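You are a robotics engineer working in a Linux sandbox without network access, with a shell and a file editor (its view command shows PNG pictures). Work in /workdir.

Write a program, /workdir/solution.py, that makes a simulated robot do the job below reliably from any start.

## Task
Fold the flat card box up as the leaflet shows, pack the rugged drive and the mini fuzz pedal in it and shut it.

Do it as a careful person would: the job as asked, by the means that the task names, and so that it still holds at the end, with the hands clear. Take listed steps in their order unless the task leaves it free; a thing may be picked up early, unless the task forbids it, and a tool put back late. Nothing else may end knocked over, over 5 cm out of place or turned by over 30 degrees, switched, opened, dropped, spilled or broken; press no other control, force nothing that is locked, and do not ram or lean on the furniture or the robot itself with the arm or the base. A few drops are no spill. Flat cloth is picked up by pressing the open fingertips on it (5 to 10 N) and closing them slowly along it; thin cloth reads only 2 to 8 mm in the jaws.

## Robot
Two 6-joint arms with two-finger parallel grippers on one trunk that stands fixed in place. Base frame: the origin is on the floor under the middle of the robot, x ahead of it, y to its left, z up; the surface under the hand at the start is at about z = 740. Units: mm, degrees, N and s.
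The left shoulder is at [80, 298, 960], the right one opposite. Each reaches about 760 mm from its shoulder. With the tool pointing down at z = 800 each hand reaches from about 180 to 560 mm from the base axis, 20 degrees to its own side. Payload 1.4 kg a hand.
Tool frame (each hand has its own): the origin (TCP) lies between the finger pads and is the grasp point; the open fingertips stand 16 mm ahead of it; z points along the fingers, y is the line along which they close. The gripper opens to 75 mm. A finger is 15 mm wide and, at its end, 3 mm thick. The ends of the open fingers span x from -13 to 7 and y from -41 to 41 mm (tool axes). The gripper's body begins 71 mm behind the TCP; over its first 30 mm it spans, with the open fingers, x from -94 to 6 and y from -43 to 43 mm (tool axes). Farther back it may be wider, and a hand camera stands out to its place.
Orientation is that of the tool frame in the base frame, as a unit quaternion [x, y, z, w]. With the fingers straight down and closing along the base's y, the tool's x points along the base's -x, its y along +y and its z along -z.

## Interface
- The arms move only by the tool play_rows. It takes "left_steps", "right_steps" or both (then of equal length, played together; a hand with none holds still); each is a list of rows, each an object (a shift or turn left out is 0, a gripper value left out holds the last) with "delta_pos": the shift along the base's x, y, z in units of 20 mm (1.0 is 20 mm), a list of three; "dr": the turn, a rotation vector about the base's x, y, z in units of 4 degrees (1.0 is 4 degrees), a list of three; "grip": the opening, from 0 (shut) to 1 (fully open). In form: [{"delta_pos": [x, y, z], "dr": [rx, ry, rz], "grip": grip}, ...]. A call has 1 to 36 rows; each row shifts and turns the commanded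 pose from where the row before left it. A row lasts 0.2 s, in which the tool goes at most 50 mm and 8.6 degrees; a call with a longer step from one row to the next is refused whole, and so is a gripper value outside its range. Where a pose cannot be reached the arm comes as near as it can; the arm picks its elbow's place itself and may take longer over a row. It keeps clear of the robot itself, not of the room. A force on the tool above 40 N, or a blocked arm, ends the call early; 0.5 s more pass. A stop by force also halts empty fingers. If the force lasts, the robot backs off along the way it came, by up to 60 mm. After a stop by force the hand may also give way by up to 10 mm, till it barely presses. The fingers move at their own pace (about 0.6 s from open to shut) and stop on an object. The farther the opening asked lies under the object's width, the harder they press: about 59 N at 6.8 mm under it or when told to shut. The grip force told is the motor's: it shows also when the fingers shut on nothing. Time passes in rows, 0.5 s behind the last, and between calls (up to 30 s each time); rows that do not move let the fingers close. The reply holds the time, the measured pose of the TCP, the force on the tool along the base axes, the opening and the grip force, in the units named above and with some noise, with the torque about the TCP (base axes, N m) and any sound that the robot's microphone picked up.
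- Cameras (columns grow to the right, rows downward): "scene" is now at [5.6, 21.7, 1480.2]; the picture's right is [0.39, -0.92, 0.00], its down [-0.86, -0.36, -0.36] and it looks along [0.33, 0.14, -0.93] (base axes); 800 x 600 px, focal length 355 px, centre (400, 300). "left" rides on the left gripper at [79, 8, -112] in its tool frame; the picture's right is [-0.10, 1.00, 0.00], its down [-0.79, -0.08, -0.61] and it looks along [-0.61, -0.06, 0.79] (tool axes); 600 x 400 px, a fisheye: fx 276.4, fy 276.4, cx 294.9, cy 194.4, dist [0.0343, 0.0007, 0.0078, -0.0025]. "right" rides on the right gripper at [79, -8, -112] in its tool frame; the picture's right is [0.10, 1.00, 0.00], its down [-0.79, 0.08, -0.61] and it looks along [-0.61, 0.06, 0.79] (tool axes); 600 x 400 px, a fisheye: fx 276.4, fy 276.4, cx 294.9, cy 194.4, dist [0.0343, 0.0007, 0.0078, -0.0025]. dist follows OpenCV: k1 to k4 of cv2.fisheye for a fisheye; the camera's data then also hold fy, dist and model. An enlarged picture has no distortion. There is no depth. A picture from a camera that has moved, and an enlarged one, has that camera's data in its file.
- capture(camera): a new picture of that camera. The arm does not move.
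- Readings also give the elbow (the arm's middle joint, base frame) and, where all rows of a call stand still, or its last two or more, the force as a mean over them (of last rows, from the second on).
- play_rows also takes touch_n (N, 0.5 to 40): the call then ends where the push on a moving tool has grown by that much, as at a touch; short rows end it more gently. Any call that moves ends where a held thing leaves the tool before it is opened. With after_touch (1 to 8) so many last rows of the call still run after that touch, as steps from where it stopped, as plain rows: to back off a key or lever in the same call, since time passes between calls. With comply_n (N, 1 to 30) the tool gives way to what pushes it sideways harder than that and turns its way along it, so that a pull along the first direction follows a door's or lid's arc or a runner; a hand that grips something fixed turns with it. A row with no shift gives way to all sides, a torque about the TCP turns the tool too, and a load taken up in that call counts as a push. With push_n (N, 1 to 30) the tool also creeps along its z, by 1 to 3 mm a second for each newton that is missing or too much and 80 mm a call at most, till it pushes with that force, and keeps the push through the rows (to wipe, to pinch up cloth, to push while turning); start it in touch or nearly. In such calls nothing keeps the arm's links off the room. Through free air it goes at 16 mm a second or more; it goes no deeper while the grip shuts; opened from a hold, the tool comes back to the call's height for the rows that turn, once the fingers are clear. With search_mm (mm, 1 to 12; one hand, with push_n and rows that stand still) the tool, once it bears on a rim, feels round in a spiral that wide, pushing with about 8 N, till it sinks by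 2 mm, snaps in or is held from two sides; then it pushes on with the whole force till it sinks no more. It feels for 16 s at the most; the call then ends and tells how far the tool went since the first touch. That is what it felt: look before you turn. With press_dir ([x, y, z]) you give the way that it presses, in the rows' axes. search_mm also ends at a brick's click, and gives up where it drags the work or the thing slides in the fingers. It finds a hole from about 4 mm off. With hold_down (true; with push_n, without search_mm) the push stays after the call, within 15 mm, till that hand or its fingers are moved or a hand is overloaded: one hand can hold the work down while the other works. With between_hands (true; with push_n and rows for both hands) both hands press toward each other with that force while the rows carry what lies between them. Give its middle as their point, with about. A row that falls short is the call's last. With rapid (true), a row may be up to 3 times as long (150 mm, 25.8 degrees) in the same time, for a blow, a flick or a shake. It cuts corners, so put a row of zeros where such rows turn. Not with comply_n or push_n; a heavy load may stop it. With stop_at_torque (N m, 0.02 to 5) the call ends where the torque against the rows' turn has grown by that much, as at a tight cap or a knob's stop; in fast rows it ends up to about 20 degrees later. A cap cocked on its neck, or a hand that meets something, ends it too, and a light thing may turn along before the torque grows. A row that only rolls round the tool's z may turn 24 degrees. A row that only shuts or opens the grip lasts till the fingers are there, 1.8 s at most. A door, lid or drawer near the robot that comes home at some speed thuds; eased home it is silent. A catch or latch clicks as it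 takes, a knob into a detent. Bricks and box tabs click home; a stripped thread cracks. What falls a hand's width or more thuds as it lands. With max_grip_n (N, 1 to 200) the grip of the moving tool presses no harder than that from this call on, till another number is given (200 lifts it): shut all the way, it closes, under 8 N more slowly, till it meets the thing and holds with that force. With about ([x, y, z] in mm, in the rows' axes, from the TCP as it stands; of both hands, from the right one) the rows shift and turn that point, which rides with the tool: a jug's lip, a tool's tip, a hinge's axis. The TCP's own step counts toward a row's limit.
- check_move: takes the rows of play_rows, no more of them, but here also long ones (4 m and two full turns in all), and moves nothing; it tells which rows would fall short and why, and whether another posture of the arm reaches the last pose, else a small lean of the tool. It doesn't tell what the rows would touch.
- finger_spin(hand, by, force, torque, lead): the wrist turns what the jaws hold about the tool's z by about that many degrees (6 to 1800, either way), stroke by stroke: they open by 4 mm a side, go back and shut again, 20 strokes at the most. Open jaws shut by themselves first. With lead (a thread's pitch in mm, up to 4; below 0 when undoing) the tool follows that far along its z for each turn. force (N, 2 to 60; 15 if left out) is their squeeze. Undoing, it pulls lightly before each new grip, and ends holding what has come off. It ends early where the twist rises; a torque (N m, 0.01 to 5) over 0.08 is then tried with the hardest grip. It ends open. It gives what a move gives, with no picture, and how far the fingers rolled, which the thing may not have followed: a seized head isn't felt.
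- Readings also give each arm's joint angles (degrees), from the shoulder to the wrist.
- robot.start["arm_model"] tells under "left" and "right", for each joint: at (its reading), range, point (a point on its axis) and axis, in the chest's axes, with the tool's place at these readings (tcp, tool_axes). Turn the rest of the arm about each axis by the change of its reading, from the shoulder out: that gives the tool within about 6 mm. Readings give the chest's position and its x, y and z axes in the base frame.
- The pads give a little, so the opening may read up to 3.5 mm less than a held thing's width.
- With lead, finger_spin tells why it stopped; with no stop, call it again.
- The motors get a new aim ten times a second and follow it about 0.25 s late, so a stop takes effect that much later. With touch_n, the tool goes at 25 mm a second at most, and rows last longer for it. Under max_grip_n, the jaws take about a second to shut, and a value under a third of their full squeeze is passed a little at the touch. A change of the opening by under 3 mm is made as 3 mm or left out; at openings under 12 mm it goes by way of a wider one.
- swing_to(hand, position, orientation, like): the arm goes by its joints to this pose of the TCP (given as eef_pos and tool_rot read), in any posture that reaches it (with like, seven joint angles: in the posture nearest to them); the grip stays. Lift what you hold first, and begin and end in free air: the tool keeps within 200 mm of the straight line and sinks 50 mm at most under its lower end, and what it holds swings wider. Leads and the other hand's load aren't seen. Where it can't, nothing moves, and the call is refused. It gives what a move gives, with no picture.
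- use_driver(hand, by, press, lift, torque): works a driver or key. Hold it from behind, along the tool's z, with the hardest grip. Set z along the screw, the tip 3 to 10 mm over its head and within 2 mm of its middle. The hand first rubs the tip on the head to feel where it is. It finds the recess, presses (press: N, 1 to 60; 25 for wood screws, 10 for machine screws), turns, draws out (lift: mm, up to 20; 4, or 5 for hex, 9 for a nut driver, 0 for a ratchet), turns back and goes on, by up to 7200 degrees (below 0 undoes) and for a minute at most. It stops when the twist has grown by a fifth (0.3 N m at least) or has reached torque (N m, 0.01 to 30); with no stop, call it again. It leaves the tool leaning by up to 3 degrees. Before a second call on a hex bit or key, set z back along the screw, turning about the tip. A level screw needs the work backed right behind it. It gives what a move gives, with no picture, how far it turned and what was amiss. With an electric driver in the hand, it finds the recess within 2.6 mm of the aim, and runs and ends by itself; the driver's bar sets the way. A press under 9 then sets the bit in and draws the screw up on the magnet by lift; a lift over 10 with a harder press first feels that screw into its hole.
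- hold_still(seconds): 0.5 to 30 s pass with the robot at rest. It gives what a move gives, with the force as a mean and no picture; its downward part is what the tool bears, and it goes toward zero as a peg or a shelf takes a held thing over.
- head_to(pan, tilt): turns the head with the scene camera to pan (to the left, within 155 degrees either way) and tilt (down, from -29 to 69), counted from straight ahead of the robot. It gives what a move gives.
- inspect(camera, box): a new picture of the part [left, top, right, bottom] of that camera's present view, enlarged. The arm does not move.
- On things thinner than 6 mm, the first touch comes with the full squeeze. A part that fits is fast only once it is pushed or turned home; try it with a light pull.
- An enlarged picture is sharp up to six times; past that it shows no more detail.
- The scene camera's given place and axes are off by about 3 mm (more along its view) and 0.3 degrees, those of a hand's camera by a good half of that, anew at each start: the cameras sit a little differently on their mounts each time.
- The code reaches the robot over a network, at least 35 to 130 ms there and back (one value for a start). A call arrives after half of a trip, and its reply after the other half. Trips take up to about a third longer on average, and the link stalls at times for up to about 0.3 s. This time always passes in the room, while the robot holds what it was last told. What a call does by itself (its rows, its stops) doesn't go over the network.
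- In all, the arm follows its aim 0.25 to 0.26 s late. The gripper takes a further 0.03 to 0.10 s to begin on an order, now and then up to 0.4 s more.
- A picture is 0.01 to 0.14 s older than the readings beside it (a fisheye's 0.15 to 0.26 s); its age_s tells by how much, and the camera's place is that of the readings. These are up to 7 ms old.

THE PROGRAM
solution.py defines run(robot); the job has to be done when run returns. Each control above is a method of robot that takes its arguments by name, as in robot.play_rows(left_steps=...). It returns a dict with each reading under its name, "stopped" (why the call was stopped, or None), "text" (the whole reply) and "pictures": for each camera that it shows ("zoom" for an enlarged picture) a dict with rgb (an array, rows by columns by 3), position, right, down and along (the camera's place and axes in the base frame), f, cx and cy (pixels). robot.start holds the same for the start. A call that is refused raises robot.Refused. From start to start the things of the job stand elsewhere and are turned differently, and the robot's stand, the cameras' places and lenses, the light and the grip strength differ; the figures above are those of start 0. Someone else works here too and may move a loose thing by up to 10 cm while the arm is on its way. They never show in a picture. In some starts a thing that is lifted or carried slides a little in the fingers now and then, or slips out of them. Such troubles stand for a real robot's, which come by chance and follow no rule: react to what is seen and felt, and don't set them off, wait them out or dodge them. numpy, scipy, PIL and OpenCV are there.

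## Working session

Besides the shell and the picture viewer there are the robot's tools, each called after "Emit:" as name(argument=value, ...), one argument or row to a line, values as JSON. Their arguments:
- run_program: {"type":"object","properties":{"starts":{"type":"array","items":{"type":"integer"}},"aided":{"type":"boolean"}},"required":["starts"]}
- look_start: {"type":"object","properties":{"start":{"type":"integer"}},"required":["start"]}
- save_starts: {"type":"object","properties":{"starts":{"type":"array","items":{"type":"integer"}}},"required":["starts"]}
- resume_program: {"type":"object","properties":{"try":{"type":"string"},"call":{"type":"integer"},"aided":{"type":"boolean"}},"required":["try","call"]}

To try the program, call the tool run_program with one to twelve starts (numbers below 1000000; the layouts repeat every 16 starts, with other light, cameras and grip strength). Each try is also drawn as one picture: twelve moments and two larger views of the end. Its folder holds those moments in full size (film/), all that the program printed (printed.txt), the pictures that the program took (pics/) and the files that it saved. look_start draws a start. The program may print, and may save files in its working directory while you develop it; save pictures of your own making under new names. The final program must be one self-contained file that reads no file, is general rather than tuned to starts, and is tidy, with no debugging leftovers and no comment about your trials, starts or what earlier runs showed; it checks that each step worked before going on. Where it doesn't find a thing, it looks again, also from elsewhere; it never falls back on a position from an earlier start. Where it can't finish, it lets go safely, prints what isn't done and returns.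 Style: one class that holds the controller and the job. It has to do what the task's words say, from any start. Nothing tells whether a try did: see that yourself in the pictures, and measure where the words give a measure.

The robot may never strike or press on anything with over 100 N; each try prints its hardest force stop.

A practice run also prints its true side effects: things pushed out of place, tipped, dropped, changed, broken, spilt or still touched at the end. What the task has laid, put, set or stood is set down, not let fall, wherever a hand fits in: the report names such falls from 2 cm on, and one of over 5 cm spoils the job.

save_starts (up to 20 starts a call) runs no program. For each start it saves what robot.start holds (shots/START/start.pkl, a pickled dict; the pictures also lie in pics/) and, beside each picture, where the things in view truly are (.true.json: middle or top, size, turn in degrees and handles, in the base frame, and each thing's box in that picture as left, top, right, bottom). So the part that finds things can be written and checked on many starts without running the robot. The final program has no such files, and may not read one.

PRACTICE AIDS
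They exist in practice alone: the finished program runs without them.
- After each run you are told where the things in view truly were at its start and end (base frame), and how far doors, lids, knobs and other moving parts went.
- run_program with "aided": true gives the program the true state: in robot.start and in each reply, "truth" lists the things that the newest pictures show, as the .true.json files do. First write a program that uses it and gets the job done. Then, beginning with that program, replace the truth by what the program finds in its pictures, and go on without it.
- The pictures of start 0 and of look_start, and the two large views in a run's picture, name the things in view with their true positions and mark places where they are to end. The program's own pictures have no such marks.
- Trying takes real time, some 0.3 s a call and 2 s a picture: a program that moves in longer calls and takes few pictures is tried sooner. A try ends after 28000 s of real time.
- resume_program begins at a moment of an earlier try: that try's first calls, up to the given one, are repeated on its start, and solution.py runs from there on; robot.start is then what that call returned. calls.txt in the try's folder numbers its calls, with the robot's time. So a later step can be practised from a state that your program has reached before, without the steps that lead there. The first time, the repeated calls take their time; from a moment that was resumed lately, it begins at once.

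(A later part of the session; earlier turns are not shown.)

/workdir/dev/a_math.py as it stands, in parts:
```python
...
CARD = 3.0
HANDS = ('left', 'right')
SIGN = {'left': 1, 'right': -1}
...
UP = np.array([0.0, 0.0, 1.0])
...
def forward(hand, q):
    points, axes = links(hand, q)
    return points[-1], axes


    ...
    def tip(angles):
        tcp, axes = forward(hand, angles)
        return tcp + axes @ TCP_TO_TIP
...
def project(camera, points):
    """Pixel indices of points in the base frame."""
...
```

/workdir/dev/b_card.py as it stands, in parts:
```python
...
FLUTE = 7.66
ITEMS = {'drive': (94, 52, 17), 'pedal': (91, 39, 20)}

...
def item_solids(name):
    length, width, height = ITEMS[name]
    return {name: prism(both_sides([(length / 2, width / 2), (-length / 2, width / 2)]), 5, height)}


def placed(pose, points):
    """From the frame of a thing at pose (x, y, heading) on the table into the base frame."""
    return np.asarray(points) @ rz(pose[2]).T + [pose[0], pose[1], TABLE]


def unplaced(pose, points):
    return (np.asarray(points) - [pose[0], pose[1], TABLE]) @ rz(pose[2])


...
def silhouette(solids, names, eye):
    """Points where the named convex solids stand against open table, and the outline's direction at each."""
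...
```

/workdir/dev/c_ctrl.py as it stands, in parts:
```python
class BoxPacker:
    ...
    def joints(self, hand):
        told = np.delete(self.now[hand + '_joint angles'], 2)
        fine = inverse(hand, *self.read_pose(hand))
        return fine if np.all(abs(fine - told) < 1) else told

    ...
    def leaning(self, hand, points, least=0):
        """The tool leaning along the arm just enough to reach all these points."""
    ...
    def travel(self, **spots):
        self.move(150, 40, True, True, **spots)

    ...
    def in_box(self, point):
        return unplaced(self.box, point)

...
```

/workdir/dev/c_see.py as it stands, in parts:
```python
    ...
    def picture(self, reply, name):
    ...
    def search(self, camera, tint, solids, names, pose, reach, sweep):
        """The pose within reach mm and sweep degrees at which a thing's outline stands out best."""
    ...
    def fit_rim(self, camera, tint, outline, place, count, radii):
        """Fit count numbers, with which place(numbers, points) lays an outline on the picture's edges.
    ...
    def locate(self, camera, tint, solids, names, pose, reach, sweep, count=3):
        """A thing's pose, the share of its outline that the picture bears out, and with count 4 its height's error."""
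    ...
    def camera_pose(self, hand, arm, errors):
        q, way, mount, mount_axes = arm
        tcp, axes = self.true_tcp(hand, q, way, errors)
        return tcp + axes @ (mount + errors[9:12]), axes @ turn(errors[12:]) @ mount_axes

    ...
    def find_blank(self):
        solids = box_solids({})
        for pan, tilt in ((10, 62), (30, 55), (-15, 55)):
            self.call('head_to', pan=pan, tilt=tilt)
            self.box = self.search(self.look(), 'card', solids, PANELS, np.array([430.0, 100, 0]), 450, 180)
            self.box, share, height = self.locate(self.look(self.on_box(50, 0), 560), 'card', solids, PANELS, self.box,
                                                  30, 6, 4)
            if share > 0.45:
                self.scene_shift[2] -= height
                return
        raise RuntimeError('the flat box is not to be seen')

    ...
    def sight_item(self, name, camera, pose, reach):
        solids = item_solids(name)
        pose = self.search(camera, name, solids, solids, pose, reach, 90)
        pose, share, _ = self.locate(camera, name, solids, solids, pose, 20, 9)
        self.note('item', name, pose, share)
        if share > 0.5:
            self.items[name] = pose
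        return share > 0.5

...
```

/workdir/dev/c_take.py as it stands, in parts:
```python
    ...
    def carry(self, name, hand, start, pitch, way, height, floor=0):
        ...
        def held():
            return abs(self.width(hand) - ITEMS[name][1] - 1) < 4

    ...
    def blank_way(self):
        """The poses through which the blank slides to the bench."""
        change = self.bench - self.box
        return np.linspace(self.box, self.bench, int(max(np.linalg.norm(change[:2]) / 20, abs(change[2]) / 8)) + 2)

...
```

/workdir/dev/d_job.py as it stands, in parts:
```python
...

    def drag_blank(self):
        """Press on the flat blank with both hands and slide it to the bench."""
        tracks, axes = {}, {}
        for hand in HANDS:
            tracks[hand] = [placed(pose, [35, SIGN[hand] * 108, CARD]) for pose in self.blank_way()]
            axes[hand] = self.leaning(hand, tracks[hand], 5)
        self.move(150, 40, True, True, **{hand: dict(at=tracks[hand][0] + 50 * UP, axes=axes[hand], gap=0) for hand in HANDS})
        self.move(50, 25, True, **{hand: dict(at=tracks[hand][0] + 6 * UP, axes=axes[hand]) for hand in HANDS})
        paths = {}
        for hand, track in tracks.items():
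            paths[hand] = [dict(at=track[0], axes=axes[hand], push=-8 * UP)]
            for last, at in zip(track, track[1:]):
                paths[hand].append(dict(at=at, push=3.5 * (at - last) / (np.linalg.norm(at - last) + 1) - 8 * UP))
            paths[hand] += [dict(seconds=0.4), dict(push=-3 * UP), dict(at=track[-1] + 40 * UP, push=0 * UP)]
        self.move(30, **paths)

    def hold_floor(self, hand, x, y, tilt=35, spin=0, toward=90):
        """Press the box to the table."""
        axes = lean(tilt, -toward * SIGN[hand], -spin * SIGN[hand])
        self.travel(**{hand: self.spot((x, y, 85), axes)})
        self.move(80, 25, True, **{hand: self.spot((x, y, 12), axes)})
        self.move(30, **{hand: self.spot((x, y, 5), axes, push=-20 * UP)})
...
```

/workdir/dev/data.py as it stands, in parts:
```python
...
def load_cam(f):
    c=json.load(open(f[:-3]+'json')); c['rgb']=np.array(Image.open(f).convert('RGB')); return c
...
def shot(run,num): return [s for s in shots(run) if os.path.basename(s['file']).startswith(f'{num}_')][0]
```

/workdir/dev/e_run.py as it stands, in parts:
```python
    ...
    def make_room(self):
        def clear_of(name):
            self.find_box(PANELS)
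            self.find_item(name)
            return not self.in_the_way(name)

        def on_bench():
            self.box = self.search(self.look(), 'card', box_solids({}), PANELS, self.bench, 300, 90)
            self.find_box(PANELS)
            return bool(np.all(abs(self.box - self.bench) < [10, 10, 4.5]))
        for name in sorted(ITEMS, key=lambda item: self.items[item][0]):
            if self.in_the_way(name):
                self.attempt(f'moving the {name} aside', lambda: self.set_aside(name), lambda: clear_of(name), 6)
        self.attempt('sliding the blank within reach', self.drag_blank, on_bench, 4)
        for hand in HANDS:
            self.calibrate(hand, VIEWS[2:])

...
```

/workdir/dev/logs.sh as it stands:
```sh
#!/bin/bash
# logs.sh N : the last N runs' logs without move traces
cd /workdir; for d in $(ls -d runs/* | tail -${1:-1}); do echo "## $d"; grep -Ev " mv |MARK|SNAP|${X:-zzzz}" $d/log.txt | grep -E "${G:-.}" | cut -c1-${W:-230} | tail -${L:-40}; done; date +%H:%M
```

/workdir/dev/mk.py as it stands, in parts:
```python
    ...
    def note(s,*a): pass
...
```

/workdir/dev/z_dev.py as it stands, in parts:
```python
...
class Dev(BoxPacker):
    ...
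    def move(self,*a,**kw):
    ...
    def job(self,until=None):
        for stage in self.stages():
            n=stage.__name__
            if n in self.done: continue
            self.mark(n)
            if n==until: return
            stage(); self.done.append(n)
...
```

View /workdir/pics/m.png

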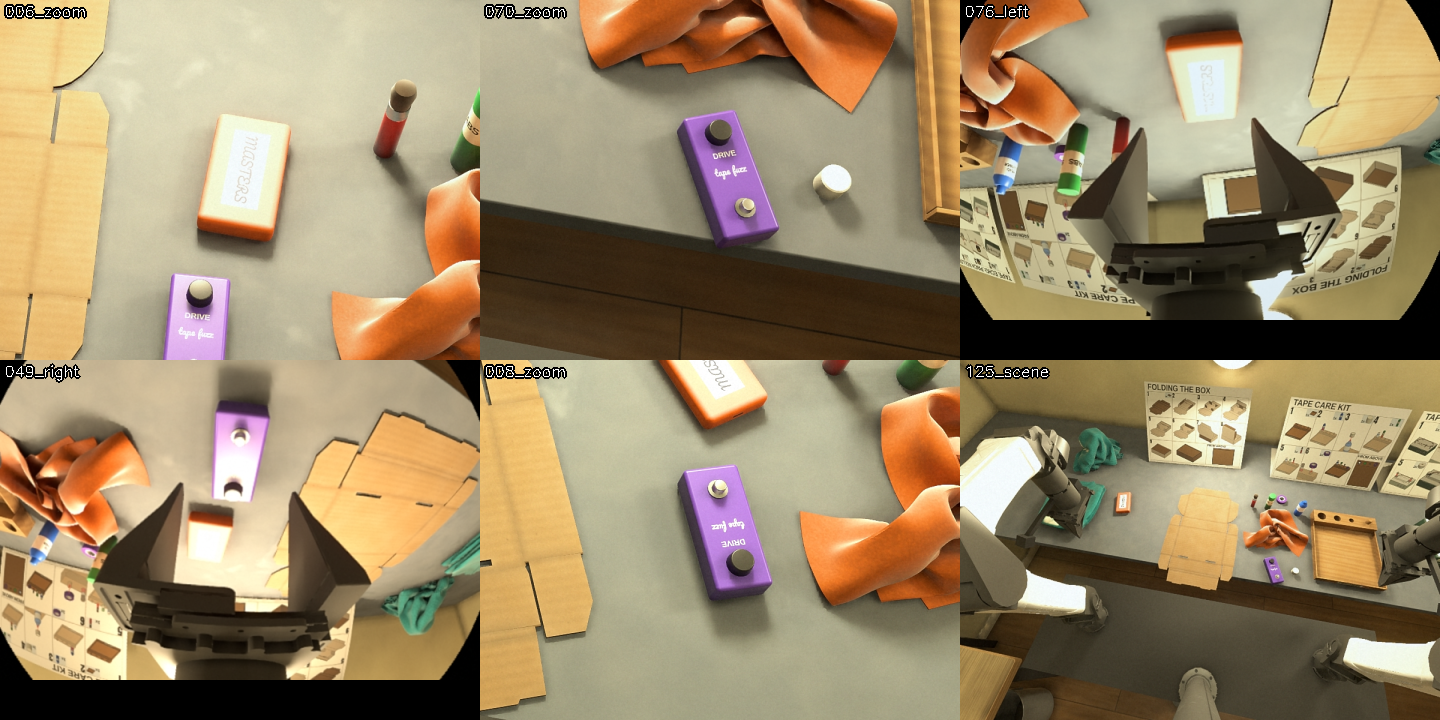

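```bash
cd /workdir && cat > dev/v2.py <<'E'
import sys,time
exec(''.join(open(f'/workdir/dev/{f}.py').read() for f in 'a_math b_card c_ctrl c_see data'.split()))
d=BoxPacker.__new__(BoxPacker)
ims=[]
for run,num,k in (('083_start3','006','drive'),('083_start3','070','pedal'),('083_start3','076','drive'),('083_start3','049','pedal'),('083_start13','008','pedal'),('083_start13','006','drive')):
    s=shot(run,num); d.__dict__.update(s['st']); d.now=s['now']
    c=d.picture({'pictures':{'x':load_cam(s['file'])}},'x')
    if s['cam'] in HANDS:
        h=s['cam']; tcp,axes=forward(h,d.joints(h)); arm=d.joints(h),d.way[h],(c['position']-tcp)@axes,axes.T@c['axes']; c['position'],c['axes']=d.camera_pose(h,arm,d.errors[h])
    else: c['position']=c['position']+d.scene_shift
    T=s['st']['truth'][{'drive':'rugged drive','pedal':'mini fuzz pedal'}[k]]; p0=np.array([*T['centre'][:2],T['yaw']+90]); S=item_solids(k)
    p,sh,_=d.locate(c,k,S,S,p0,30,9); print(run,num,p-p0,sh,c['scale'],d.scene_shift)
    px=project(c,placed(p,silhouette(S,S,unplaced(p,c['position']))[0])); m=px.mean(0); r=abs(px-m).max()*1.3; z=200/r
    M=np.array([[z,0,200-z*m[0]],[0,z,200-z*m[1]]]); col=[]
    for im in (c['rgb'][...,::-1],np.uint8(np.clip(np.dstack([c[k]]*3)*110+20,0,255))):
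        im=cv2.warpAffine(np.ascontiguousarray(im),M,(400,400))
        for q in px: cv2.circle(im,tuple(np.int32((q-m)*z+200.5)),1,(0,255,0),-1)
        col.append(im[:,70:330])
    ims.append(np.vstack(col))
cv2.imwrite('pics/m.png',np.hstack(ims))
E
python3 dev/v2.py
```

```text
083_start3 006 [-0.9  2.9  0.4] 0.4864864864864865 2.5141958790473637 [ 0.   0.  -2.6]
083_start3 070 [ 1.2  2.5 -0.2] 0.5 2.192320042815092 [ 0.   0.  -2.6]
083_start3 076 [ 4.9  1.  -0.3] 0.5135135135135135 1.7743223965763188 [ 0.   0.  -2.6]
083_start3 049 [ 1.5  1.5 -0.4] 0.8382352941176471 1.4214857142857142 [ 0.   0.  -2.6]
083_start13 008 [ 5.  -1.1  0.4] 0.5 2.217181854676837 [ 0.   0.  -4.2]
083_start13 006 [ 1.9 -0.2  0.3] 0.9324324324324325 2.381332798073063 [ 0.   0.  -4.2]
```

View /workdir/pics/m.png

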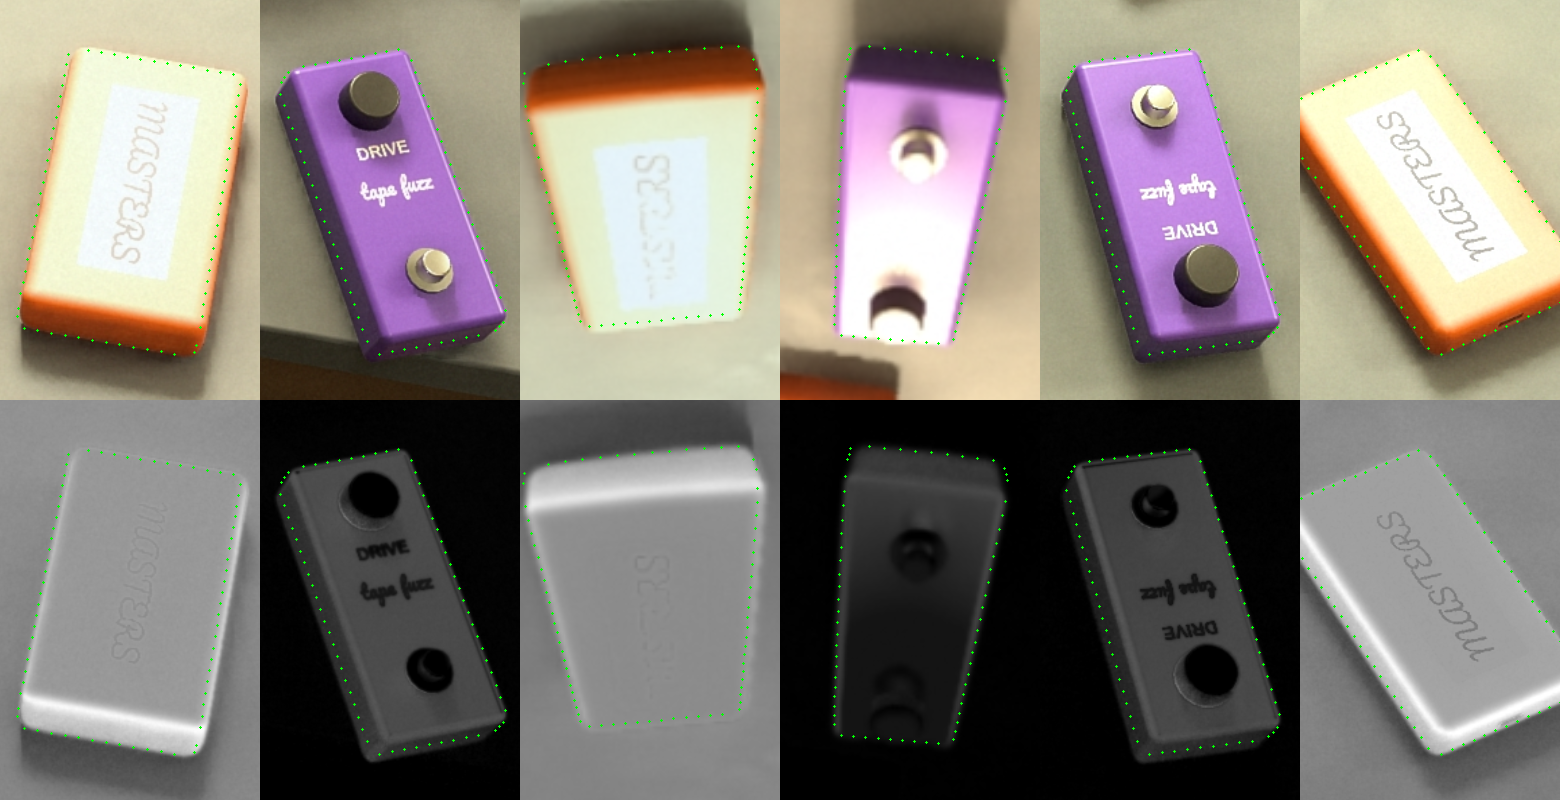

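```bash
cd /workdir && grep drag_blank runs/083_start0/log.txt | head -8; cat > dev/ed.py <<'E'
def sub(f,*pairs):
    p=f'/workdir/dev/{f}.py'; s=open(p).read()
    for a,b in zip(pairs[::2],pairs[1::2]):
        assert s.count(a)==1,(f,s.count(a),a)
        s=s.replace(a,b)
    open(p,'w').write(s)
def method(f,name,new):
    import re
    p=f'/workdir/dev/{f}.py'; s=open(p).read()
    a=s.index(f'    def {name}(self'); m=re.search(r'\n    (def |# ----)',s[a+5:]); b=a+5+m.start()+1 if m else len(s)
    open(p,'w').write(s[:a]+(new.strip('\n')+'\n'+('\n' if m else '') if new else '')+s[b:])
E
python3 - <<'E'
exec(open('/workdir/dev/ed.py').read())
sub('b_card',"ITEMS = {'drive': (94, 52, 17), 'pedal': (91, 39, 20)}","ITEMS = {'drive': (95, 53, 17), 'pedal': (92, 40, 20)}","5, height)}","2, height)}")
sub('c_take',"ITEMS[name][1] - 1) < 4","ITEMS[name][1]) < 4")
method('c_see','locate','''
    def locate(self, camera, tint, solids, names, pose, reach, sweep, give=lambda points: 0):
        """A thing's pose, the share of its outline that the picture bears out, and how far the outline had to give.

        give(points) is the one way in which the outline may differ from the solids'."""
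        pose = self.search(camera, tint, solids, names, pose, reach, sweep)
        outline = silhouette(solids, names, unplaced(pose, camera['position']))
        radii = [round(max(camera['scale'], 0.8) * radius) for radius in (9, 5, 3)]
        change, agreeing, _ = self.fit_rim(
            camera, tint, outline, lambda x, points: placed(pose + x[:3], points + x[3] * give(points)), 4, radii)
        return pose + change[:3], agreeing / len(outline[0]), change[3]
''')
sub('c_see',"30, 6, 4)","30, 6, lambda points: UP)",
"pose, share, _ = self.locate(camera, name, solids, solids, pose, 20, 9)\n        self.note('item', name, pose, share)\n        if share > 0.5:\n            self.items[name] = pose\n        return share > 0.5",
"""pose, share, growth = self.locate(camera, name, solids, solids, pose, 20, 9,
                                          lambda points: points * [2, 2, 0] / ITEMS[name])
        self.note('item', name, pose, int(100*share), growth)
        seen = share > 0.5 and abs(growth) < 2.5
        if seen:
            self.items[name] = pose
        return seen""")
method('d_job','drag_blank','''
    def drag_blank(self):
        """Press on the flat blank with both hands and slide it to the bench."""
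        def track(point):
            return [placed(pose, point) for pose in self.blank_way()]
        tracks = {hand: track([35, SIGN[hand] * 108, CARD]) for hand in HANDS}
        axes = {hand: self.leaning(hand, tracks[hand], 5) for hand in HANDS}
        self.travel(**{hand: dict(at=tracks[hand][0] + 50 * UP, axes=axes[hand], gap=0) for hand in HANDS})
        self.move(50, 25, True, **{hand: dict(at=tracks[hand][0] + 6 * UP, axes=axes[hand]) for hand in HANDS})
        self.move(30, **{hand: dict(at=tracks[hand][0], axes=axes[hand], push=-8 * UP) for hand in HANDS})
        goals = {hand: track(self.in_box(self.tip(hand)[0]))[-1] for hand in HANDS}
        self.move(30, **{hand: [dict(at=at, push=3.5 * (at - last) / (np.linalg.norm(at - last) + 1) - 8 * UP)
                                for last, at in zip(points, points[1:])] for hand, points in tracks.items()})
        for _ in range(8):
            lacks = {hand: (goals[hand] - self.tip(hand)[0]) * [1, 1, 0] for hand in HANDS}
            if max(map(np.linalg.norm, lacks.values())) < 3:
                break
            self.move(**{hand: dict(push=self.push[hand] + lack / max(np.linalg.norm(lack) / 1.5, 6), seconds=0.4)
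                         for hand, lack in lacks.items()})
        self.move(30, **{hand: [dict(push=-4 * UP), dict(at=tracks[hand][-1] + 40 * UP, push=0 * UP)] for hand in HANDS})
''')
sub('e_run',"< [10, 10, 4.5]","< [7, 8, 3]")
E
sed -i 's/p,sh,_=d.locate(c,k,S,S,p0,30,9); print(run,num,p-p0,sh,/p,sh,g=d.locate(c,k,S,S,p0,30,9,lambda p:p*[2,2,0]\/ITEMS[k]); print(run,num,p-p0,sh,g,/' dev/v2.py; python3 dev/v2.py
cat > dev/e1.py <<'E'
def experiment(d):
    d.job()
E
NODRY=1 python3 dev/mk.py dev/e1.py
```

```text
86   mv drag_blank l [ 35.8 109.2  52. ] err [ 0.8  1.2 -1. ] F [2.1 0.3 3.7] w 0.0
86   mv drag_blank r [  33.4 -104.2   46.5] err [-1.6  3.8 -6.5] F [-17.3   4.    1.5] w 0.0
87   mv drag_blank l [ 34.1 109.9   9.3] err [-0.9  1.9  0.3] F [ 2.4 -0.4  3.6] w 0.0
87   mv drag_blank r [  34.  -107.6    9.6] err [-1.   0.4  0.6] F [1.2 0.5 4.1] w 0.0
89   mv drag_blank l [ 37.  -36.4  42.3] err [ 2.3  1.3 -0.7] F [ 2.8  0.5 -4.7] w 0.0
89   mv drag_blank r [-154.2 -141.2   43.1] err [ 0.7 -0.1  0.1] F [ 0.4  1.4 -4.9] w 0.0
96   mv drag_blank l [ 34.2 105.6  50. ] err [-0.8 -2.4 -3. ] F [-5.5  4.9  0.5] w 0.0
96   mv drag_blank r [  33.7 -104.5   51.1] err [-1.3  3.5 -1.9] F [-13.6  -5.3  -0.1] w 0.0
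083_start3 006 [2.2 1.4 0. ] 0.782051282051282 0.5596309012973062 2.5141958790473637 [ 0.   0.  -2.6]
083_start3 070 [ 0.5  2.8 -0.3] 0.8857142857142857 0.11174299027056846 2.192320042815092 [ 0.   0.  -2.6]
083_start3 076 [8.1 2.  0.1] 0.7435897435897436 0.6406260432587427 1.7743223965763188 [ 0.   0.  -2.6]
083_start3 049 [ 2.8  1.6 -0.4] 0.8714285714285714 -0.31170471466947103 1.4214857142857142 [ 0.   0.  -2.6]
083_start13 008 [ 7.3 -3.1  0.4] 0.8857142857142857 -2.969133201512536 2.217181854676837 [ 0.   0.  -4.2]
083_start13 006 [ 2.7 -0.   0.5] 1.0 -0.584632884863744 2.381332798073063 [ 0.   0.  -4.2]
```

Emit:
run_program(
  starts=[1,9,8],
  aided=true,
)

```text
start 1: the program ran to its end; ended at 1039 s after 512 calls; force stops 0; side effects: post box flap is still touched; picture: runs/084_start1/film.png
truly, at the start (base frame, mm): flat card box middle [404.0, 133.0, 741.0], turned -67.0 degrees; rugged drive middle [525.0, -71.0, 749.0], turned -58.0 degrees; flat card box inside top [406.0, 134.0, 743.0], turned -67.0 degrees; mini fuzz pedal middle [345.0, -71.0, 756.0], turned -123.0 degrees; flat card box left side middle [359.0, 237.0, 741.0], turned to 0.0 degrees (shut 90.0, open 0.0); flat card box left front ear middle [276.0, 201.0, 741.0], turned to -0.0 degrees (shut 90.0, open 0.0); flat card box front wall middle [323.0, 98.0, 741.0], turned to -0.0 degrees (shut 90.0, open 0.0); flat card box left back ear middle [440.0, 272.0, 741.0], turned to 0.0 degrees (shut 90.0, open 0.0); flat card box wall top middle [300.0, 89.0, 741.0], turned to -0.0 degrees (shut 90.0, open 0.0); cleaner bottle cap middle [291.0, -320.0, 748.0], turned 90.0 degrees; flat card box inner wall middle [278.0, 79.0, 741.0], turned to -0.0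 degrees (shut 90.0, open 0.0); flat card box back wall middle [485.0, 168.0, 741.0], turned to -0.0 degrees (shut 90.0, open 0.0); caddy middle [414.0, -500.0, 766.0], turned -90.0 degrees; flat card box left lid wing middle [523.0, 297.0, 741.0], turned to 0.0 degrees (shut 90.0, open 0.0); flat card box right side middle [449.0, 30.0, 741.0], turned to 0.0 degrees (shut 90.0, open 0.0); flat card box right front ear middle [366.0, -6.0, 741.0], turned to -0.0 degrees (shut 90.0, open 0.0)
truly, at the end (base frame, mm): flat card box middle [328.0, 56.0, 741.0], turned -85.0 degrees; rugged drive middle [334.0, 89.0, 752.0], turned -84.0 degrees; flat card box inside top [330.0, 57.0, 743.0], turned -85.0 degrees; mini fuzz pedal middle [344.0, 18.0, 759.0], turned 98.0 degrees; flat card box lid middle [395.0, 63.0, 842.0], turned to 31.6 degrees (shut 90.0, open 0.0); flat card box left lid wing middle [371.0, 144.0, 842.0], turned to 103.3 degrees (shut 90.0, open 0.0); flat card box lid flap middle [365.0, 60.0, 908.0], turned to 58.9 degrees (shut 90.0, open 0.0); flat card box back wall middle [401.0, 63.0, 762.0], turned to 71.2 degrees (shut 90.0, open 0.0); flat card box left back ear middle [383.0, 130.0, 764.0], turned to 94.2 degrees (shut 90.0, open 0.0); flat card box right lid wing middle [387.0, -22.0, 842.0], turned to 103.3 degrees (shut 90.0, open 0.0); flat card box left side middle [319.0, 148.0, 763.0], turned to 88.4 degrees (shut 90.0, open 0.0); flat card box right back ear middle [398.0, -5.0, 764.0], turned to 88.4 degrees (shut 90.0, open 0.0); flat card box wall top middle [265.0, 50.0, 785.0], turned to 77.3 degrees (shut 90.0, open 0.0); flat card box inner wall middle [269.0, 51.0, 765.0], turned to 101.5 degrees (shut 90.0, open 0.0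); flat card box left front ear middle [259.0, 115.0, 764.0], turned to 89.5 degrees (shut 90.0, open 0.0); flat card box front wall middle [262.0, 50.0, 763.0], turned to 89.5 degrees (shut 90.0, open 0.0)
truly, parts that move: flat card box left side turns from 90 (shut) to 0 (open) degrees: 0 at the start, 0 to 147.3 on the way, 88.4 at the end; flat card box left front ear turns from 90 (shut) to 0 (open) degrees: -0 at the start, -30.9 to 143.7 on the way, 89.5 at the end; flat card box front wall turns from 90 (shut) to 0 (open) degrees: -0 at the start, -0.1 to 92.6 on the way, 89.5 at the end; flat card box left back ear turns from 90 (shut) to 0 (open) degrees: 0 at the start, -30.8 to 163.9 on the way, 94.2 at the end; flat card box wall top turns from 90 (shut) to 0 (open) degrees: -0 at the start, -6.4 to 98.3 on the way, 77.3 at the end; flat card box inner wall turns from 90 (shut) to 0 (open) degrees: -0 at the start, -1.4 to 110.3 on the way, 101.5 at the end; flat card box back wall turns from 90 (shut) to 0 (open) degrees: -0 at the start, -0.3 to 90.8 on the way, 71.2 at the end; flat card box left lid wing turns from 90 (shut) to 0 (open) degrees: 0 at the start, -3.8 to 172 on the way, 103.3 at the end
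shutting the lid: stopped in row 3 (right hand): the arm was blocked (hand on something outside); the commanded pose is now the measured one
EXC

start 9: the program ran to its end; ended at 948 s after 469 calls; force stops 0; side effects: post box lid is still touched; picture: runs/084_start9/film.png
truly, at the start (base frame, mm): flat card box middle [394.0, 47.0, 741.0], turned -71.0 degrees; rugged drive middle [507.0, -165.0, 749.0], turned 179.0 degrees; flat card box inside top [396.0, 48.0, 743.0], turned -71.0 degrees; mini fuzz pedal middle [299.0, -156.0, 756.0], turned -137.0 degrees; dust brush middle [500.0, -255.0, 776.0], turned -90.0 degrees; duster middle [386.0, -344.0, 756.0], its own corners [[372.0, -228.0, 742.0], [313.0, -317.0, 741.0], [302.0, -437.0, 741.0], [453.0, -351.0, 741.0]], 29% lying open; swab tube middle [500.0, -315.0, 780.0], turned -90.0 degrees; flat card box left front ear middle [272.0, 124.0, 741.0], turned to -0.0 degrees (shut 90.0, open 0.0); flat card box left side middle [357.0, 154.0, 741.0], turned to 0.0 degrees (shut 90.0, open 0.0); flat card box right front ear middle [346.0, -89.0, 741.0], turned to -0.0 degrees (shut 90.0, open 0.0); flat card box front wall middle [311.0, 18.0, 741.0], turned to -0.0 degrees (shut 90.0, open 0.0); flat card box wall top middle [287.0, 10.0, 741.0], turned to -0.0 degrees (shut 90.0, open 0.0); flat card box inner wall middle [264.0, 2.0, 741.0], turned to -0.0 degrees (shut 90.0, open 0.0); flat card box right side middle [431.0, -59.0, 741.0], turned to 0.0 degrees (shut 90.0, open 0.0); flat card box left back ear middle [440.0, 183.0, 741.0], turned to 0.0 degrees (shut 90.0, open 0.0); flat card box back wall middle [478.0, 77.0, 741.0], turned to -0.0 degrees (shut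 90.0, open 0.0)
truly, at the end (base frame, mm): flat card box middle [376.0, 57.0, 741.0], turned -86.0 degrees; rugged drive middle [373.0, 88.0, 752.0], turned -86.0 degrees; flat card box inside top [378.0, 57.0, 743.0], turned -86.0 degrees; mini fuzz pedal middle [380.0, 18.0, 759.0], turned 95.0 degrees; flat card box lid flap middle [321.0, 53.0, 850.0], turned to 13.4 degrees (shut 90.0, open 0.0); flat card box back wall middle [443.0, 62.0, 763.0], turned to 87.2 degrees (shut 90.0, open 0.0); flat card box left back ear middle [434.0, 129.0, 763.0], turned to 89.3 degrees (shut 90.0, open 0.0); flat card box wall top middle [313.0, 52.0, 785.0], turned to 77.6 degrees (shut 90.0, open 0.0); flat card box lid middle [391.0, 58.0, 815.0], turned to 63.2 degrees (shut 90.0, open 0.0); flat card box right back ear middle [444.0, -5.0, 763.0], turned to 89.3 degrees (shut 90.0, open 0.0); flat card box inner wall middle [316.0, 52.0, 765.0], turned to 101.2 degrees (shut 90.0, open 0.0); flat card box left lid wing middle [375.0, 140.0, 803.0], turned to 103.3 degrees (shut 90.0, open 0.0); flat card box front wall middle [309.0, 52.0, 763.0], turned to 89.5 degrees (shut 90.0, open 0.0); flat card box left front ear middle [308.0, 117.0, 764.0], turned to 89.5 degrees (shut 90.0, open 0.0); flat card box left side middle [369.0, 149.0, 763.0], turned to 88.6 degrees (shut 90.0, open 0.0); flat card box right lid wing middle [387.0, -26.0, 803.0], turned to 103.4 degrees (shut 90.0, open 0.0)
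truly, parts that move: flat card box left front ear turns from 90 (shut) to 0 (open) degrees: -0 at the start, -27.9 to 146.9 on the way, 89.5 at the end; flat card box left side turns from 90 (shut) to 0 (open) degrees: 0 at the start, 0 to 146.6 on the way, 88.6 at the end; flat card box right front ear turns from 90 (shut) to 0 (open) degrees: -0 at the start, -54.3 to 148.1 on the way, 89.6 at the end; flat card box front wall turns from 90 (shut) to 0 (open) degrees: -0 at the start, -0.2 to 91 on the way, 89.5 at the end; flat card box wall top turns from 90 (shut) to 0 (open) degrees: -0 at the start, -0 to 97.9 on the way, 77.6 at the end; flat card box inner wall turns from 90 (shut) to 0 (open) degrees: -0 at the start, -1.2 to 110.7 on the way, 101.2 at the end; flat card box right side turns from 90 (shut) to 0 (open) degrees: 0 at the start, 0 to 153.6 on the way, 89.4 at the end; flat card box left back ear turns from 90 (shut) to 0 (open) degrees: 0 at the start, -27.9 to 157.9 on the way, 89.3 at the end
shutting the lid: stopped in row 10 (right hand): the arm was blocked (hand on something outside); the commanded pose is now the measured one
EXC

start 8: the program ran to its end; ended at 957 s after 476 calls; force stops 1, the hardest at 40 N; side effects: tc brush tipped; tc brush was pushed out of place; picture: runs/084_start8/film.png
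truly, at the start (base frame, mm): flat card box middle [286.0, 208.0, 741.0], turned -75.0 degrees; rugged drive middle [450.0, 7.0, 749.0], turned -69.0 degrees; flat card box inside top [288.0, 209.0, 743.0], turned -75.0 degrees; mini fuzz pedal middle [310.0, -26.0, 756.0], turned 112.0 degrees; caddy middle [314.0, -450.0, 766.0], turned -90.0 degrees; head cleaner bottle middle [445.0, -285.0, 780.0], turned -90.0 degrees; flat card box left back ear middle [341.0, 340.0, 741.0], turned to 0.0 degrees (shut 90.0, open 0.0); cleaner bottle cap middle [191.0, -270.0, 748.0], turned 90.0 degrees; flat card box left lid wing middle [426.0, 354.0, 741.0], turned to 0.0 degrees (shut 90.0, open 0.0); flat card box left side middle [256.0, 317.0, 741.0], turned to 0.0 degrees (shut 90.0, open 0.0); flat card box back wall middle [371.0, 232.0, 741.0], turned to -0.0 degrees (shut 90.0, open 0.0); duster middle [336.0, -194.0, 756.0], its own corners [[322.0, -78.0, 742.0], [263.0, -167.0, 741.0], [252.0, -287.0, 741.0], [404.0, -200.0, 741.0]], 29% lying open; flat card box lid middle [451.0, 254.0, 741.0], turned to -0.0 degrees (shut 90.0, open 0.0); flat card box left front ear middle [169.0, 293.0, 741.0], turned to -0.0 degrees (shut 90.0, open 0.0); swab tube middle [450.0, -165.0, 780.0], turned -90.0 degrees; flat card box lid flap middle [527.0, 275.0, 741.0], turned to 0.0 degrees (shut 90.0, open 0.0)
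truly, at the end (base frame, mm): flat card box middle [384.0, 71.0, 741.0], turned -89.0 degrees; rugged drive middle [387.0, 105.0, 752.0], turned -89.0 degrees; flat card box inside top [386.0, 71.0, 743.0], turned -89.0 degrees; mini fuzz pedal middle [388.0, 35.0, 759.0], turned 91.0 degrees; cleaner bottle cap middle [191.0, -270.0, 748.0], turned 90.0 degrees; caddy middle [314.0, -450.0, 766.0], turned -90.0 degrees; head cleaner bottle middle [445.0, -285.0, 780.0], turned -90.0 degrees; duster middle [336.0, -194.0, 755.0], its own corners [[322.0, -78.0, 742.0], [263.0, -167.0, 741.0], [252.0, -287.0, 741.0], [403.0, -200.0, 741.0]], 29% lying open; folded teal t-shirt middle [314.0, 607.0, 771.0], turned -89.0 degrees; flat card box left side middle [382.0, 163.0, 763.0], turned to 88.5 degrees (shut 90.0, open 0.0); folded teal t-shirt middle [323.0, 612.0, 750.0], turned -91.0 degrees; swab tube middle [450.0, -165.0, 780.0], turned -90.0 degrees; cracked roller middle [275.0, -650.0, 747.0], turned -90.0 degrees; flat card box wall top middle [321.0, 70.0, 785.0], turned to 77.7 degrees (shut 90.0, open 0.0); flat card box left back ear middle [444.0, 140.0, 764.0], turned to 93.9 degrees (shut 90.0, open 0.0); splicing tape roll middle [500.0, -220.0, 746.0], turned -90.0 degrees
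truly, parts that move: flat card box left back ear turns from 90 (shut) to 0 (open) degrees: 0 at the start, -23.8 to 163.2 on the way, 93.9 at the end; flat card box left lid wing turns from 90 (shut) to 0 (open) degrees: 0 at the start, 0 to 1.1 on the way, 1.1 at the end; flat card box left side turns from 90 (shut) to 0 (open) degrees: 0 at the start, 0 to 144.7 on the way, 88.5 at the end; flat card box back wall turns from 90 (shut) to 0 (open) degrees: -0 at the start, -0.2 to 10.6 on the way, 3.8 at the end; flat card box lid turns from 90 (shut) to 0 (open) degrees: -0 at the start, -3.7 to 0.1 on the way, -0.2 at the end; flat card box left front ear turns from 90 (shut) to 0 (open) degrees: -0 at the start, -23.9 to 145.5 on the way, 89.5 at the end; flat card box lid flap turns from 90 (shut) to 0 (open) degrees: 0 at the start, -1.4 to 1.2 on the way, 1.2 at the end; flat card box front wall turns from 90 (shut) to 0 (open) degrees: -0 at the start, -0.1 to 92 on the way, 89.5 at the end
folding the front wall up: stopped in row 4 (left hand): the force on the tool passed its limit at 40 N (the readings are from after the stop); the commanded pose is now the measured one
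folding the wings and the flap in: no grip on the left wing
shutting the lid: stopped in row 4 (right hand): the arm was blocked (hand on something outside); the commanded pose is now the measured one
```

```bash
cd /workdir && X='TRY| box \[.*\] [01]\.[6-90]$' dev/logs.sh 3
```

```text
## runs/084_start1
40 item pedal [340.5 -72.8 146.8] 92 0.3
58 item pedal [ 282.9 -184.1   87.8] 88 0.2
58 CHECK moving the pedal aside True box [403.  133.1  23.3] err [-1.   0.1  0.3] t0
66 item drive [445.5 -75.1  31.9] 100 -0.5
66 CHECK moving the drive aside False box [402.9 133.1  23.3] err [-1.1  0.1  0.3] t0
66 aside drive 55.8 left [445.5 -75.1  31.9] 32 [378.  336.    6.5]
69 item drive [457.  -72.8  31.8] 98 1.1
88 item drive [369.2 334.8   6.2] 100 -0.5
88 CHECK moving the drive aside True box [402.9 133.1  23.3] err [-1.1  0.1  0.3] t0
99 CHECK sliding the blank within reach False box [391.1  80.8   5.8] err [-1.9 -0.2 -0.2] t0
111 CHECK sliding the blank within reach True box [388.2  76.3   2.9] err [-1.8 -0.7 -0.1] t0
187 CHECK folding the left side up True ls=86/86 lf=-14/-14 lb=-14/-13 box [387.8  76.9   3. ] err [-2.2 -1.1  0. ] t0
224 CHECK folding the right side up True ls=86/86 rs=-0/84 lf=-14/-12 rf=0/-10 lb=-14/-13 rb=0/-10 box [388.4  77.    3.2] err [-1.6 -1.   0.2] t0
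242 CHECK turning the right ears in True ls=86/86 rs=-0/76 lf=-14/-12 rf=0/86 lb=-14/-13 rb=0/95 box [388.9  77.7   3.7] err [-2.1 -0.3 -0.3] t0
260 CHECK turning the left ears in True ls=85/85 rs=-0/76 lf=83/82 rf=0/86 lb=95/95 rb=0/95 box [388.8  77.2   3.7] err [-2.2 -0.8 -0.3] t0
271 CHECK folding the right side up True ls=85/85 rs=-0/85 lf=83/82 rf=0/85 lb=95/95 rb=0/92 box [388.1  77.8   3.6] err [-1.9 -1.2 -0.4] t0
311 CHECK folding the front wall up True ls=86/85 rs=-0/85 lf=84/82 rf=0/85 lb=95/95 rb=0/92 F=52/55 T=56/16 I=11/0 box [396.5  76.8   3.1] err [-1.5 -0.2  0.1] t0
324 STOPPED stopped in row 4 (left hand): the held thing left the tool; the commanded pose is now the measured one
328 CLEAR [(11, 7, 7), (44, 7, 7)]
336 CHECK locking the front wall False ls=70/70 rs=-0/83 lf=83/83 rf=0/86 lb=95/95 rb=0/95 F=53/89 T=21/85 I=10/95 box [395.6  76.1   3.7] err [-1.4 -0.9 -0.3] t0
352 TEXT ['heard: click, click']
359 CHECK locking the front wall True ls=88/89 rs=-0/88 lf=90/0 lb=95/95 rb=0/94 F=90/89 T=75/85 I=104/95 box [397.   75.9   3.6] err [-1.  -0.1 -0.4] t0
370 CHECK bending the back wall pic ls=89/89 rs=-0/88 lf=90/0 lb=94/95 rb=0/94 F=90/89 T=77/85 I=102/95 B=0/5 box [384.5  80.1   0.1] err [-0.5 -0.9  0.1] t0
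439 CHECK folding the wings and the flap in pic ls=88/89 rs=-0/88 lf=90/0 lb=94/95 rb=0/94 F=90/89 T=77/85 I=102/95 B=0/45 lw=104/104 rw=0/101 box [361.2  68.1  17.5] err [-0.8 -0.9 -0.5] t0
447 CHECK setting the tray straight pic ls=88/89 rs=-0/88 lf=90/0 lb=94/95 rb=0/94 F=90/89 T=77/85 I=102/95 B=0/45 lw=104/103 rw=0/102 box [385.4  75.9   0.2] err [-0.6 -0.1  0.2] t0
449 item drive [369.2 334.8   6.2] 100 -0.5
449 pack drive 0 left [369.2 334.8   6.2] 12
452 item drive [367.6 334.6   5.9] 75 -0.1
468 item drive [393.3 107.5   0.5] 78 0.1
468 CHECK packing the drive True ls=88/89 rs=-0/88 lf=90/0 lb=94/95 rb=0/94 F=90/89 T=77/85 I=102/95 B=46/45 lw=104/103 rw=0/102 box [385.5  75.9   0.2] err [-0.5 -0.1  0.2] t0
470 item pedal [ 282.9 -184.2   87.8] 88 0.2
470 pack pedal 0.5 right [ 282.9 -184.2   87.8] 12
473 item pedal [ 280.2 -184.2   88.1] 78 -0.4
494 item pedal [392.2  35.2   0. ] 88 0.1
494 CHECK packing the pedal True ls=88/89 rs=88/88 lf=90/0 rf=90/0 lb=94/95 rb=93/94 F=90/89 T=77/85 I=102/95 B=46/45 lw=104/103 rw=103/102 box [385.5  76.    0.2] err [-0.5 -0.   0.2] t0
509 STOPPED stopped in row 10 (left hand): the held thing left the tool; the commanded pose is now the measured one
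510 STOPPED stopped in row 3 (right hand): the arm was blocked (hand on something outside); the commanded pose is now the measured one
510 TROUBLE [('shut_lid', 1302), ('tuck_flap', 1293), ('move', 1500), ('move', 415), ('play', 1470), ('play', 444), ('send', 486), ('send', 482)] RuntimeError('stopped in row 3 (right hand): the arm was blocked (hand on something 
512 STOPPED stopped in row 4 (right hand): the arm was blocked (hand on something outside); the commanded pose is now the measured one
512 EXC [('experiment', 1559), ('job', 1531), ('close', 1440), ('attempt', 1515), ('attempt', 1316), ('withdraw', 553), ('rise', 539), ('move', 1500), ('move', 415), ('play', 1470), ('play', 444), ('send', 482)] RuntimeError('stop
## runs/084_start8
37 aside pedal 37.6 left [310.2 -26.5  21.9] 12 [378.  420.   20.7]
40 item pedal [308.5 -27.1  21.7] 77 0.3
58 item pedal [375.3 415.   20.9] 88 0.1
58 CHECK moving the pedal aside True box [283.5 208.8  15.4] err [-2.5  0.8  0.4] t0
58 aside drive 36.5 left [447.3   7.2  21. ] 12 [510.  432.   16.3]
61 item drive [449.3   8.3  21.2] 83 0.1
77 item drive [509.4 427.5  16.2] 100 -0.5
77 CHECK moving the drive aside True box [283.5 208.8  15.4] err [-2.5  0.8  0.4] t0
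96 CHECK sliding the blank within reach False box [380.5  83.5   0.5] err [-2.5  0.5 -0.5] t0
109 CHECK sliding the blank within reach True box [383.4  75.5   1.1] err [-2.6  0.5  0.1] t0
160 CHECK folding the left side up False ls=9/0 box [382.9  80.    0.8] err [-2.1 -0.  -0.2] t0
197 CHECK folding the left side up True ls=84/85 lf=-9/-8 lb=-9/-9 box [381.3  83.    0.7] err [-3.7  0.  -0.3] t0
234 CHECK folding the right side up True ls=84/84 rs=-0/85 lf=-9/-8 rf=0/-10 lb=-9/-7 rb=0/-11 box [381.2  80.3   0.8] err [-3.8  0.3 -0.2] t0
252 CHECK turning the right ears in True ls=84/84 rs=-0/74 lf=-9/-8 rf=0/81 lb=-9/-10 rb=0/95 box [382.5  80.9   1.3] err [-2.5  0.9  0.3] t0
270 CHECK turning the left ears in True ls=85/85 rs=-0/74 lf=84/85 rf=0/81 lb=95/95 box [382.7  79.9   1.2] err [-2.3  0.9  0.2] t0
281 CHECK folding the right side up True ls=85/85 rs=-0/86 lf=84/83 rf=0/81 lb=95/95 box [382.5  80.2   1.2] err [-2.5  0.2  0.2] t0
292 CHECK folding the front wall up False ls=85/85 rs=-0/86 lf=84/83 rf=0/81 lb=94/95 F=0/5 box [382.3  79.7   1.3] err [-3.7  0.7  0.3] t0
299 STOPPED stopped in row 4 (left hand): the force on the tool passed its limit at 40 N (the readings are from after the stop); the commanded pose is now the measured one
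299 TROUBLE [('act', 1388), ('pry', 1028), ('move', 1500), ('move', 415), ('play', 1470), ('play', 444), ('send', 482)] RuntimeError('stopped in row 4 (left hand): the force on the tool passed its limit at 40 N (the readings are f
303 CHECK folding the front wall up False ls=85/85 rs=86/86 lf=84/83 rf=81/81 lb=94/95 rb=94/0 F=-0/5 T=6/0 box [382.4  79.8   1.2] err [-3.6  0.8  0.2] t0
343 CHECK folding the front wall up True ls=85/85 rs=86/86 lf=84/83 rf=81/81 lb=94/95 rb=94/0 F=-0/55 T=53/16 I=4/0 box [384.3  79.3   1.1] err [-3.7  0.3  0.1] t0
359 TEXT ['heard: click, click']
366 CHECK locking the front wall True ls=88/89 rs=86/88 lf=90/0 rf=81/0 lb=94/94 rb=94/94 F=-0/89 T=76/85 I=4/95 box [386.9  79.3   0.8] err [-1.1  0.3 -0.2] t0
378 CHECK bending the back wall pic ls=89/89 rs=86/88 lf=90/0 rf=81/0 lb=94/94 rb=94/94 F=-0/89 T=77/85 I=4/95 box [388.4  71.7  -0.5] err [ 0.4  0.7 -0.5] t3
392 TROUBLE [('fold_lid_parts', 1253), ('raise_lid', 1188), ('check_grip', 1198)] RuntimeError('no grip on the left wing')
398 CHECK folding the wings and the flap in pic ls=88/89 rs=88/88 lf=90/0 rf=90/0 lb=94/94 rb=94/94 F=90/89 T=77/85 I=102/95 B=4/80 L=-4/85 fl=0/73 box [385.5  70.2  -0.5] err [-1.5  0.2 -0.5] t0
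410 CHECK setting the tray straight pic ls=88/89 rs=88/88 lf=90/0 rf=90/0 lb=94/94 rb=94/94 F=90/89 T=78/85 I=102/95 B=4/5 L=-4/0 fl=0/73 box [384.6  72.    0.3] err [-2.4  1.   0.3] t0
412 item drive [509.4 427.6  16.2] 100 -0.5
412 pack drive 0 left [509.4 427.6  16.2] 12
415 item drive [509.7 428.   15.9] 92 -0.0
433 item drive [392.7 105.7   0.5] 79 0.1
433 CHECK packing the drive True ls=88/89 rs=88/88 lf=90/0 rf=90/0 lb=94/94 rb=94/94 F=90/89 T=78/85 I=102/95 B=4/5 L=-4/0 fl=0/73 box [384.7  71.6   0.2] err [-2.3  0.6  0.2] t0
435 item pedal [375.4 415.   20.9] 88 0.1
435 pack pedal 7.6 left [375.4 415.   20.9] 12
438 item pedal [374.8 414.6  20.6] 94 0.2
455 item pedal [391.6  35.6   0.2] 97 -0.0
455 CHECK packing the pedal True ls=88/89 rs=88/88 lf=90/0 rf=90/0 lb=94/94 rb=94/94 F=90/89 T=78/85 I=102/95 B=4/5 L=-4/0 fl=0/73 box [384.7  71.6   0.2] err [-2.3  0.6  0.2] t0
470 STOPPED stopped in row 4 (right hand): the arm was blocked (hand on something outside); the commanded pose is now the measured one
470 TROUBLE [('shut_lid', 1301), ('back_stop', 1281), ('move', 1500), ('move', 415), ('play', 1470), ('play', 444), ('send', 482)] RuntimeError('stopped in row 4 (right hand): the arm was blocked (hand on something outside); the c
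476 CHECK shutting the lid pic ls=88/89 rs=88/88 lf=90/0 rf=90/0 lb=94/94 rb=94/94 F=90/89 T=78/85 I=101/95 L=0/5 fl=0/73 box [382.5  71.8   1.2] err [-1.5  0.8  0.2] t0
## runs/084_start9
6 item drive [ 513.3 -158.7  -91.1] 100 -0.7
8 item pedal [ 307.7 -149.9  -47.1] 81 -1.1
37 aside pedal 5.4 right [ 307.7 -149.9  132.9] 12 [ 270.  -180.    59.7]
40 item pedal [ 301.6 -151.2  132.9] 92 0.1
55 item pedal [ 268.5 -182.3   59.5] 94 0.0
55 CHECK moving the pedal aside True box [400.9  53.6  19.2] err [6.9 6.6 0.2] t0
68 CHECK sliding the blank within reach False box [388.9  68.7   3.1] err [6.9 5.7 0.1] t0
82 CHECK sliding the blank within reach True box [385.3  72.8   0.3] err [6.3 5.8 0.3] t0
157 CHECK folding the left side up True ls=85/86 lf=-12/-11 lb=-12/-12 box [385.9  74.8   0.4] err [6.9 5.8 0.4] t0
195 CHECK folding the right side up True ls=85/86 rs=-0/89 lf=-12/-12 rf=0/-25 lb=-12/-11 rb=0/-26 box [386.3  76.    0.3] err [6.3 6.  0.3] t0
213 CHECK turning the right ears in True ls=85/86 rs=-0/79 lf=-12/-11 rf=0/86 lb=-12/-12 rb=0/96 box [387.3  76.8   0.9] err [ 7.3  5.8 -0.1] t0
231 CHECK turning the left ears in True ls=84/84 rs=-0/79 lf=85/85 rf=0/86 lb=92/93 rb=0/96 box [386.7  76.3   0.8] err [ 6.7  6.3 -0.2] t0
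242 CHECK folding the right side up True ls=84/84 rs=-0/89 lf=85/85 rf=0/85 lb=92/92 rb=0/96 box [386.2  76.7   0.8] err [ 7.2  5.7 -0.2] t0
284 CHECK folding the front wall up True ls=86/84 rs=-0/89 lf=85/85 rf=0/85 lb=91/92 rb=0/96 F=0/50 T=56/24 I=11/0 box [398.3  74.    0.7] err [ 7.3  6.  -0.3] t0
300 TEXT ['heard: click, click']
307 CHECK locking the front wall True ls=89/89 rs=-0/89 lf=90/0 lb=91/91 rb=0/96 F=90/89 T=76/85 I=11/95 box [399.1  73.7   0.5] err [ 7.1  6.7 -0.5] t0
319 CHECK bending the back wall pic ls=89/89 rs=-0/89 lf=90/0 lb=91/91 rb=0/96 F=90/89 T=77/85 I=11/95 L=-0/10 box [384.2  72.6   0.2] err [7.2 5.6 0.2] t0
365 STOPPED stopped in row 3 (left hand): the held thing left the tool; the commanded pose is now the measured one
393 CHECK folding the wings and the flap in pic ls=88/89 rs=-0/89 lf=90/0 lb=91/91 rb=0/96 F=90/89 T=77/85 I=11/95 B=0/45 L=-0/5 lw=104/105 rw=0/102 box [360.2  60.1  15.2] err [7.2 6.1 0.2] t0
405 CHECK setting the tray straight pic ls=88/89 rs=-0/89 lf=90/0 lb=91/91 rb=0/96 F=90/89 T=78/85 I=11/95 B=0/45 lw=104/101 rw=0/100 box [385.9  69.2  -0.1] err [ 6.9  6.2 -0.1] t0
407 item drive [ 513.3 -158.6  -91.1] 100 -0.7
407 pack drive 0 right [ 513.3 -158.6  -91.1] 12
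410 item drive [ 515.7 -161.   -90.7] 88 0.1
427 item drive [393.4  98.4  -0.5] 78 0.1
427 CHECK packing the drive True ls=88/89 rs=90/89 lf=90/0 lb=91/91 rb=94/96 F=90/89 T=78/85 I=11/95 B=45/45 fl=52/73 lw=104/103 rw=103/100 box [385.9  69.2  -0.1] err [ 6.9  6.2 -0.1] t0
429 item pedal [ 268.6 -182.3   59.5] 92 0.0
429 pack pedal 0 right [ 268.6 -182.3   59.5] 12
432 item pedal [ 267.2 -184.3   59.3] 84 0.1
451 item pedal [391.9  27.9  -0.1] 92 -0.0
451 CHECK packing the pedal True ls=88/89 rs=90/89 lf=90/0 rf=90/0 lb=91/91 rb=94/96 F=90/89 T=78/85 I=101/95 B=45/45 fl=52/73 lw=104/103 rw=103/103 box [385.9  69.2  -0.1] err [ 6.9  6.2 -0.1] t0
467 STOPPED stopped in row 10 (right hand): the arm was blocked (hand on something outside); the commanded pose is now the measured one
467 TROUBLE [('shut_lid', 1302), ('tuck_flap', 1293), ('move', 1500), ('move', 415), ('play', 1470), ('play', 444), ('send', 482)] RuntimeError('stopped in row 10 (right hand): the arm was blocked (hand on something outside); the 
469 STOPPED stopped in row 4 (right hand): the arm was blocked (hand on something outside); the commanded pose is now the measured one
469 EXC [('experiment', 1559), ('job', 1531), ('close', 1440), ('attempt', 1515), ('attempt', 1316), ('withdraw', 553), ('rise', 539), ('move', 1500), ('move', 415), ('play', 1470), ('play', 444), ('send', 482)] RuntimeError('stop
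08:35
```

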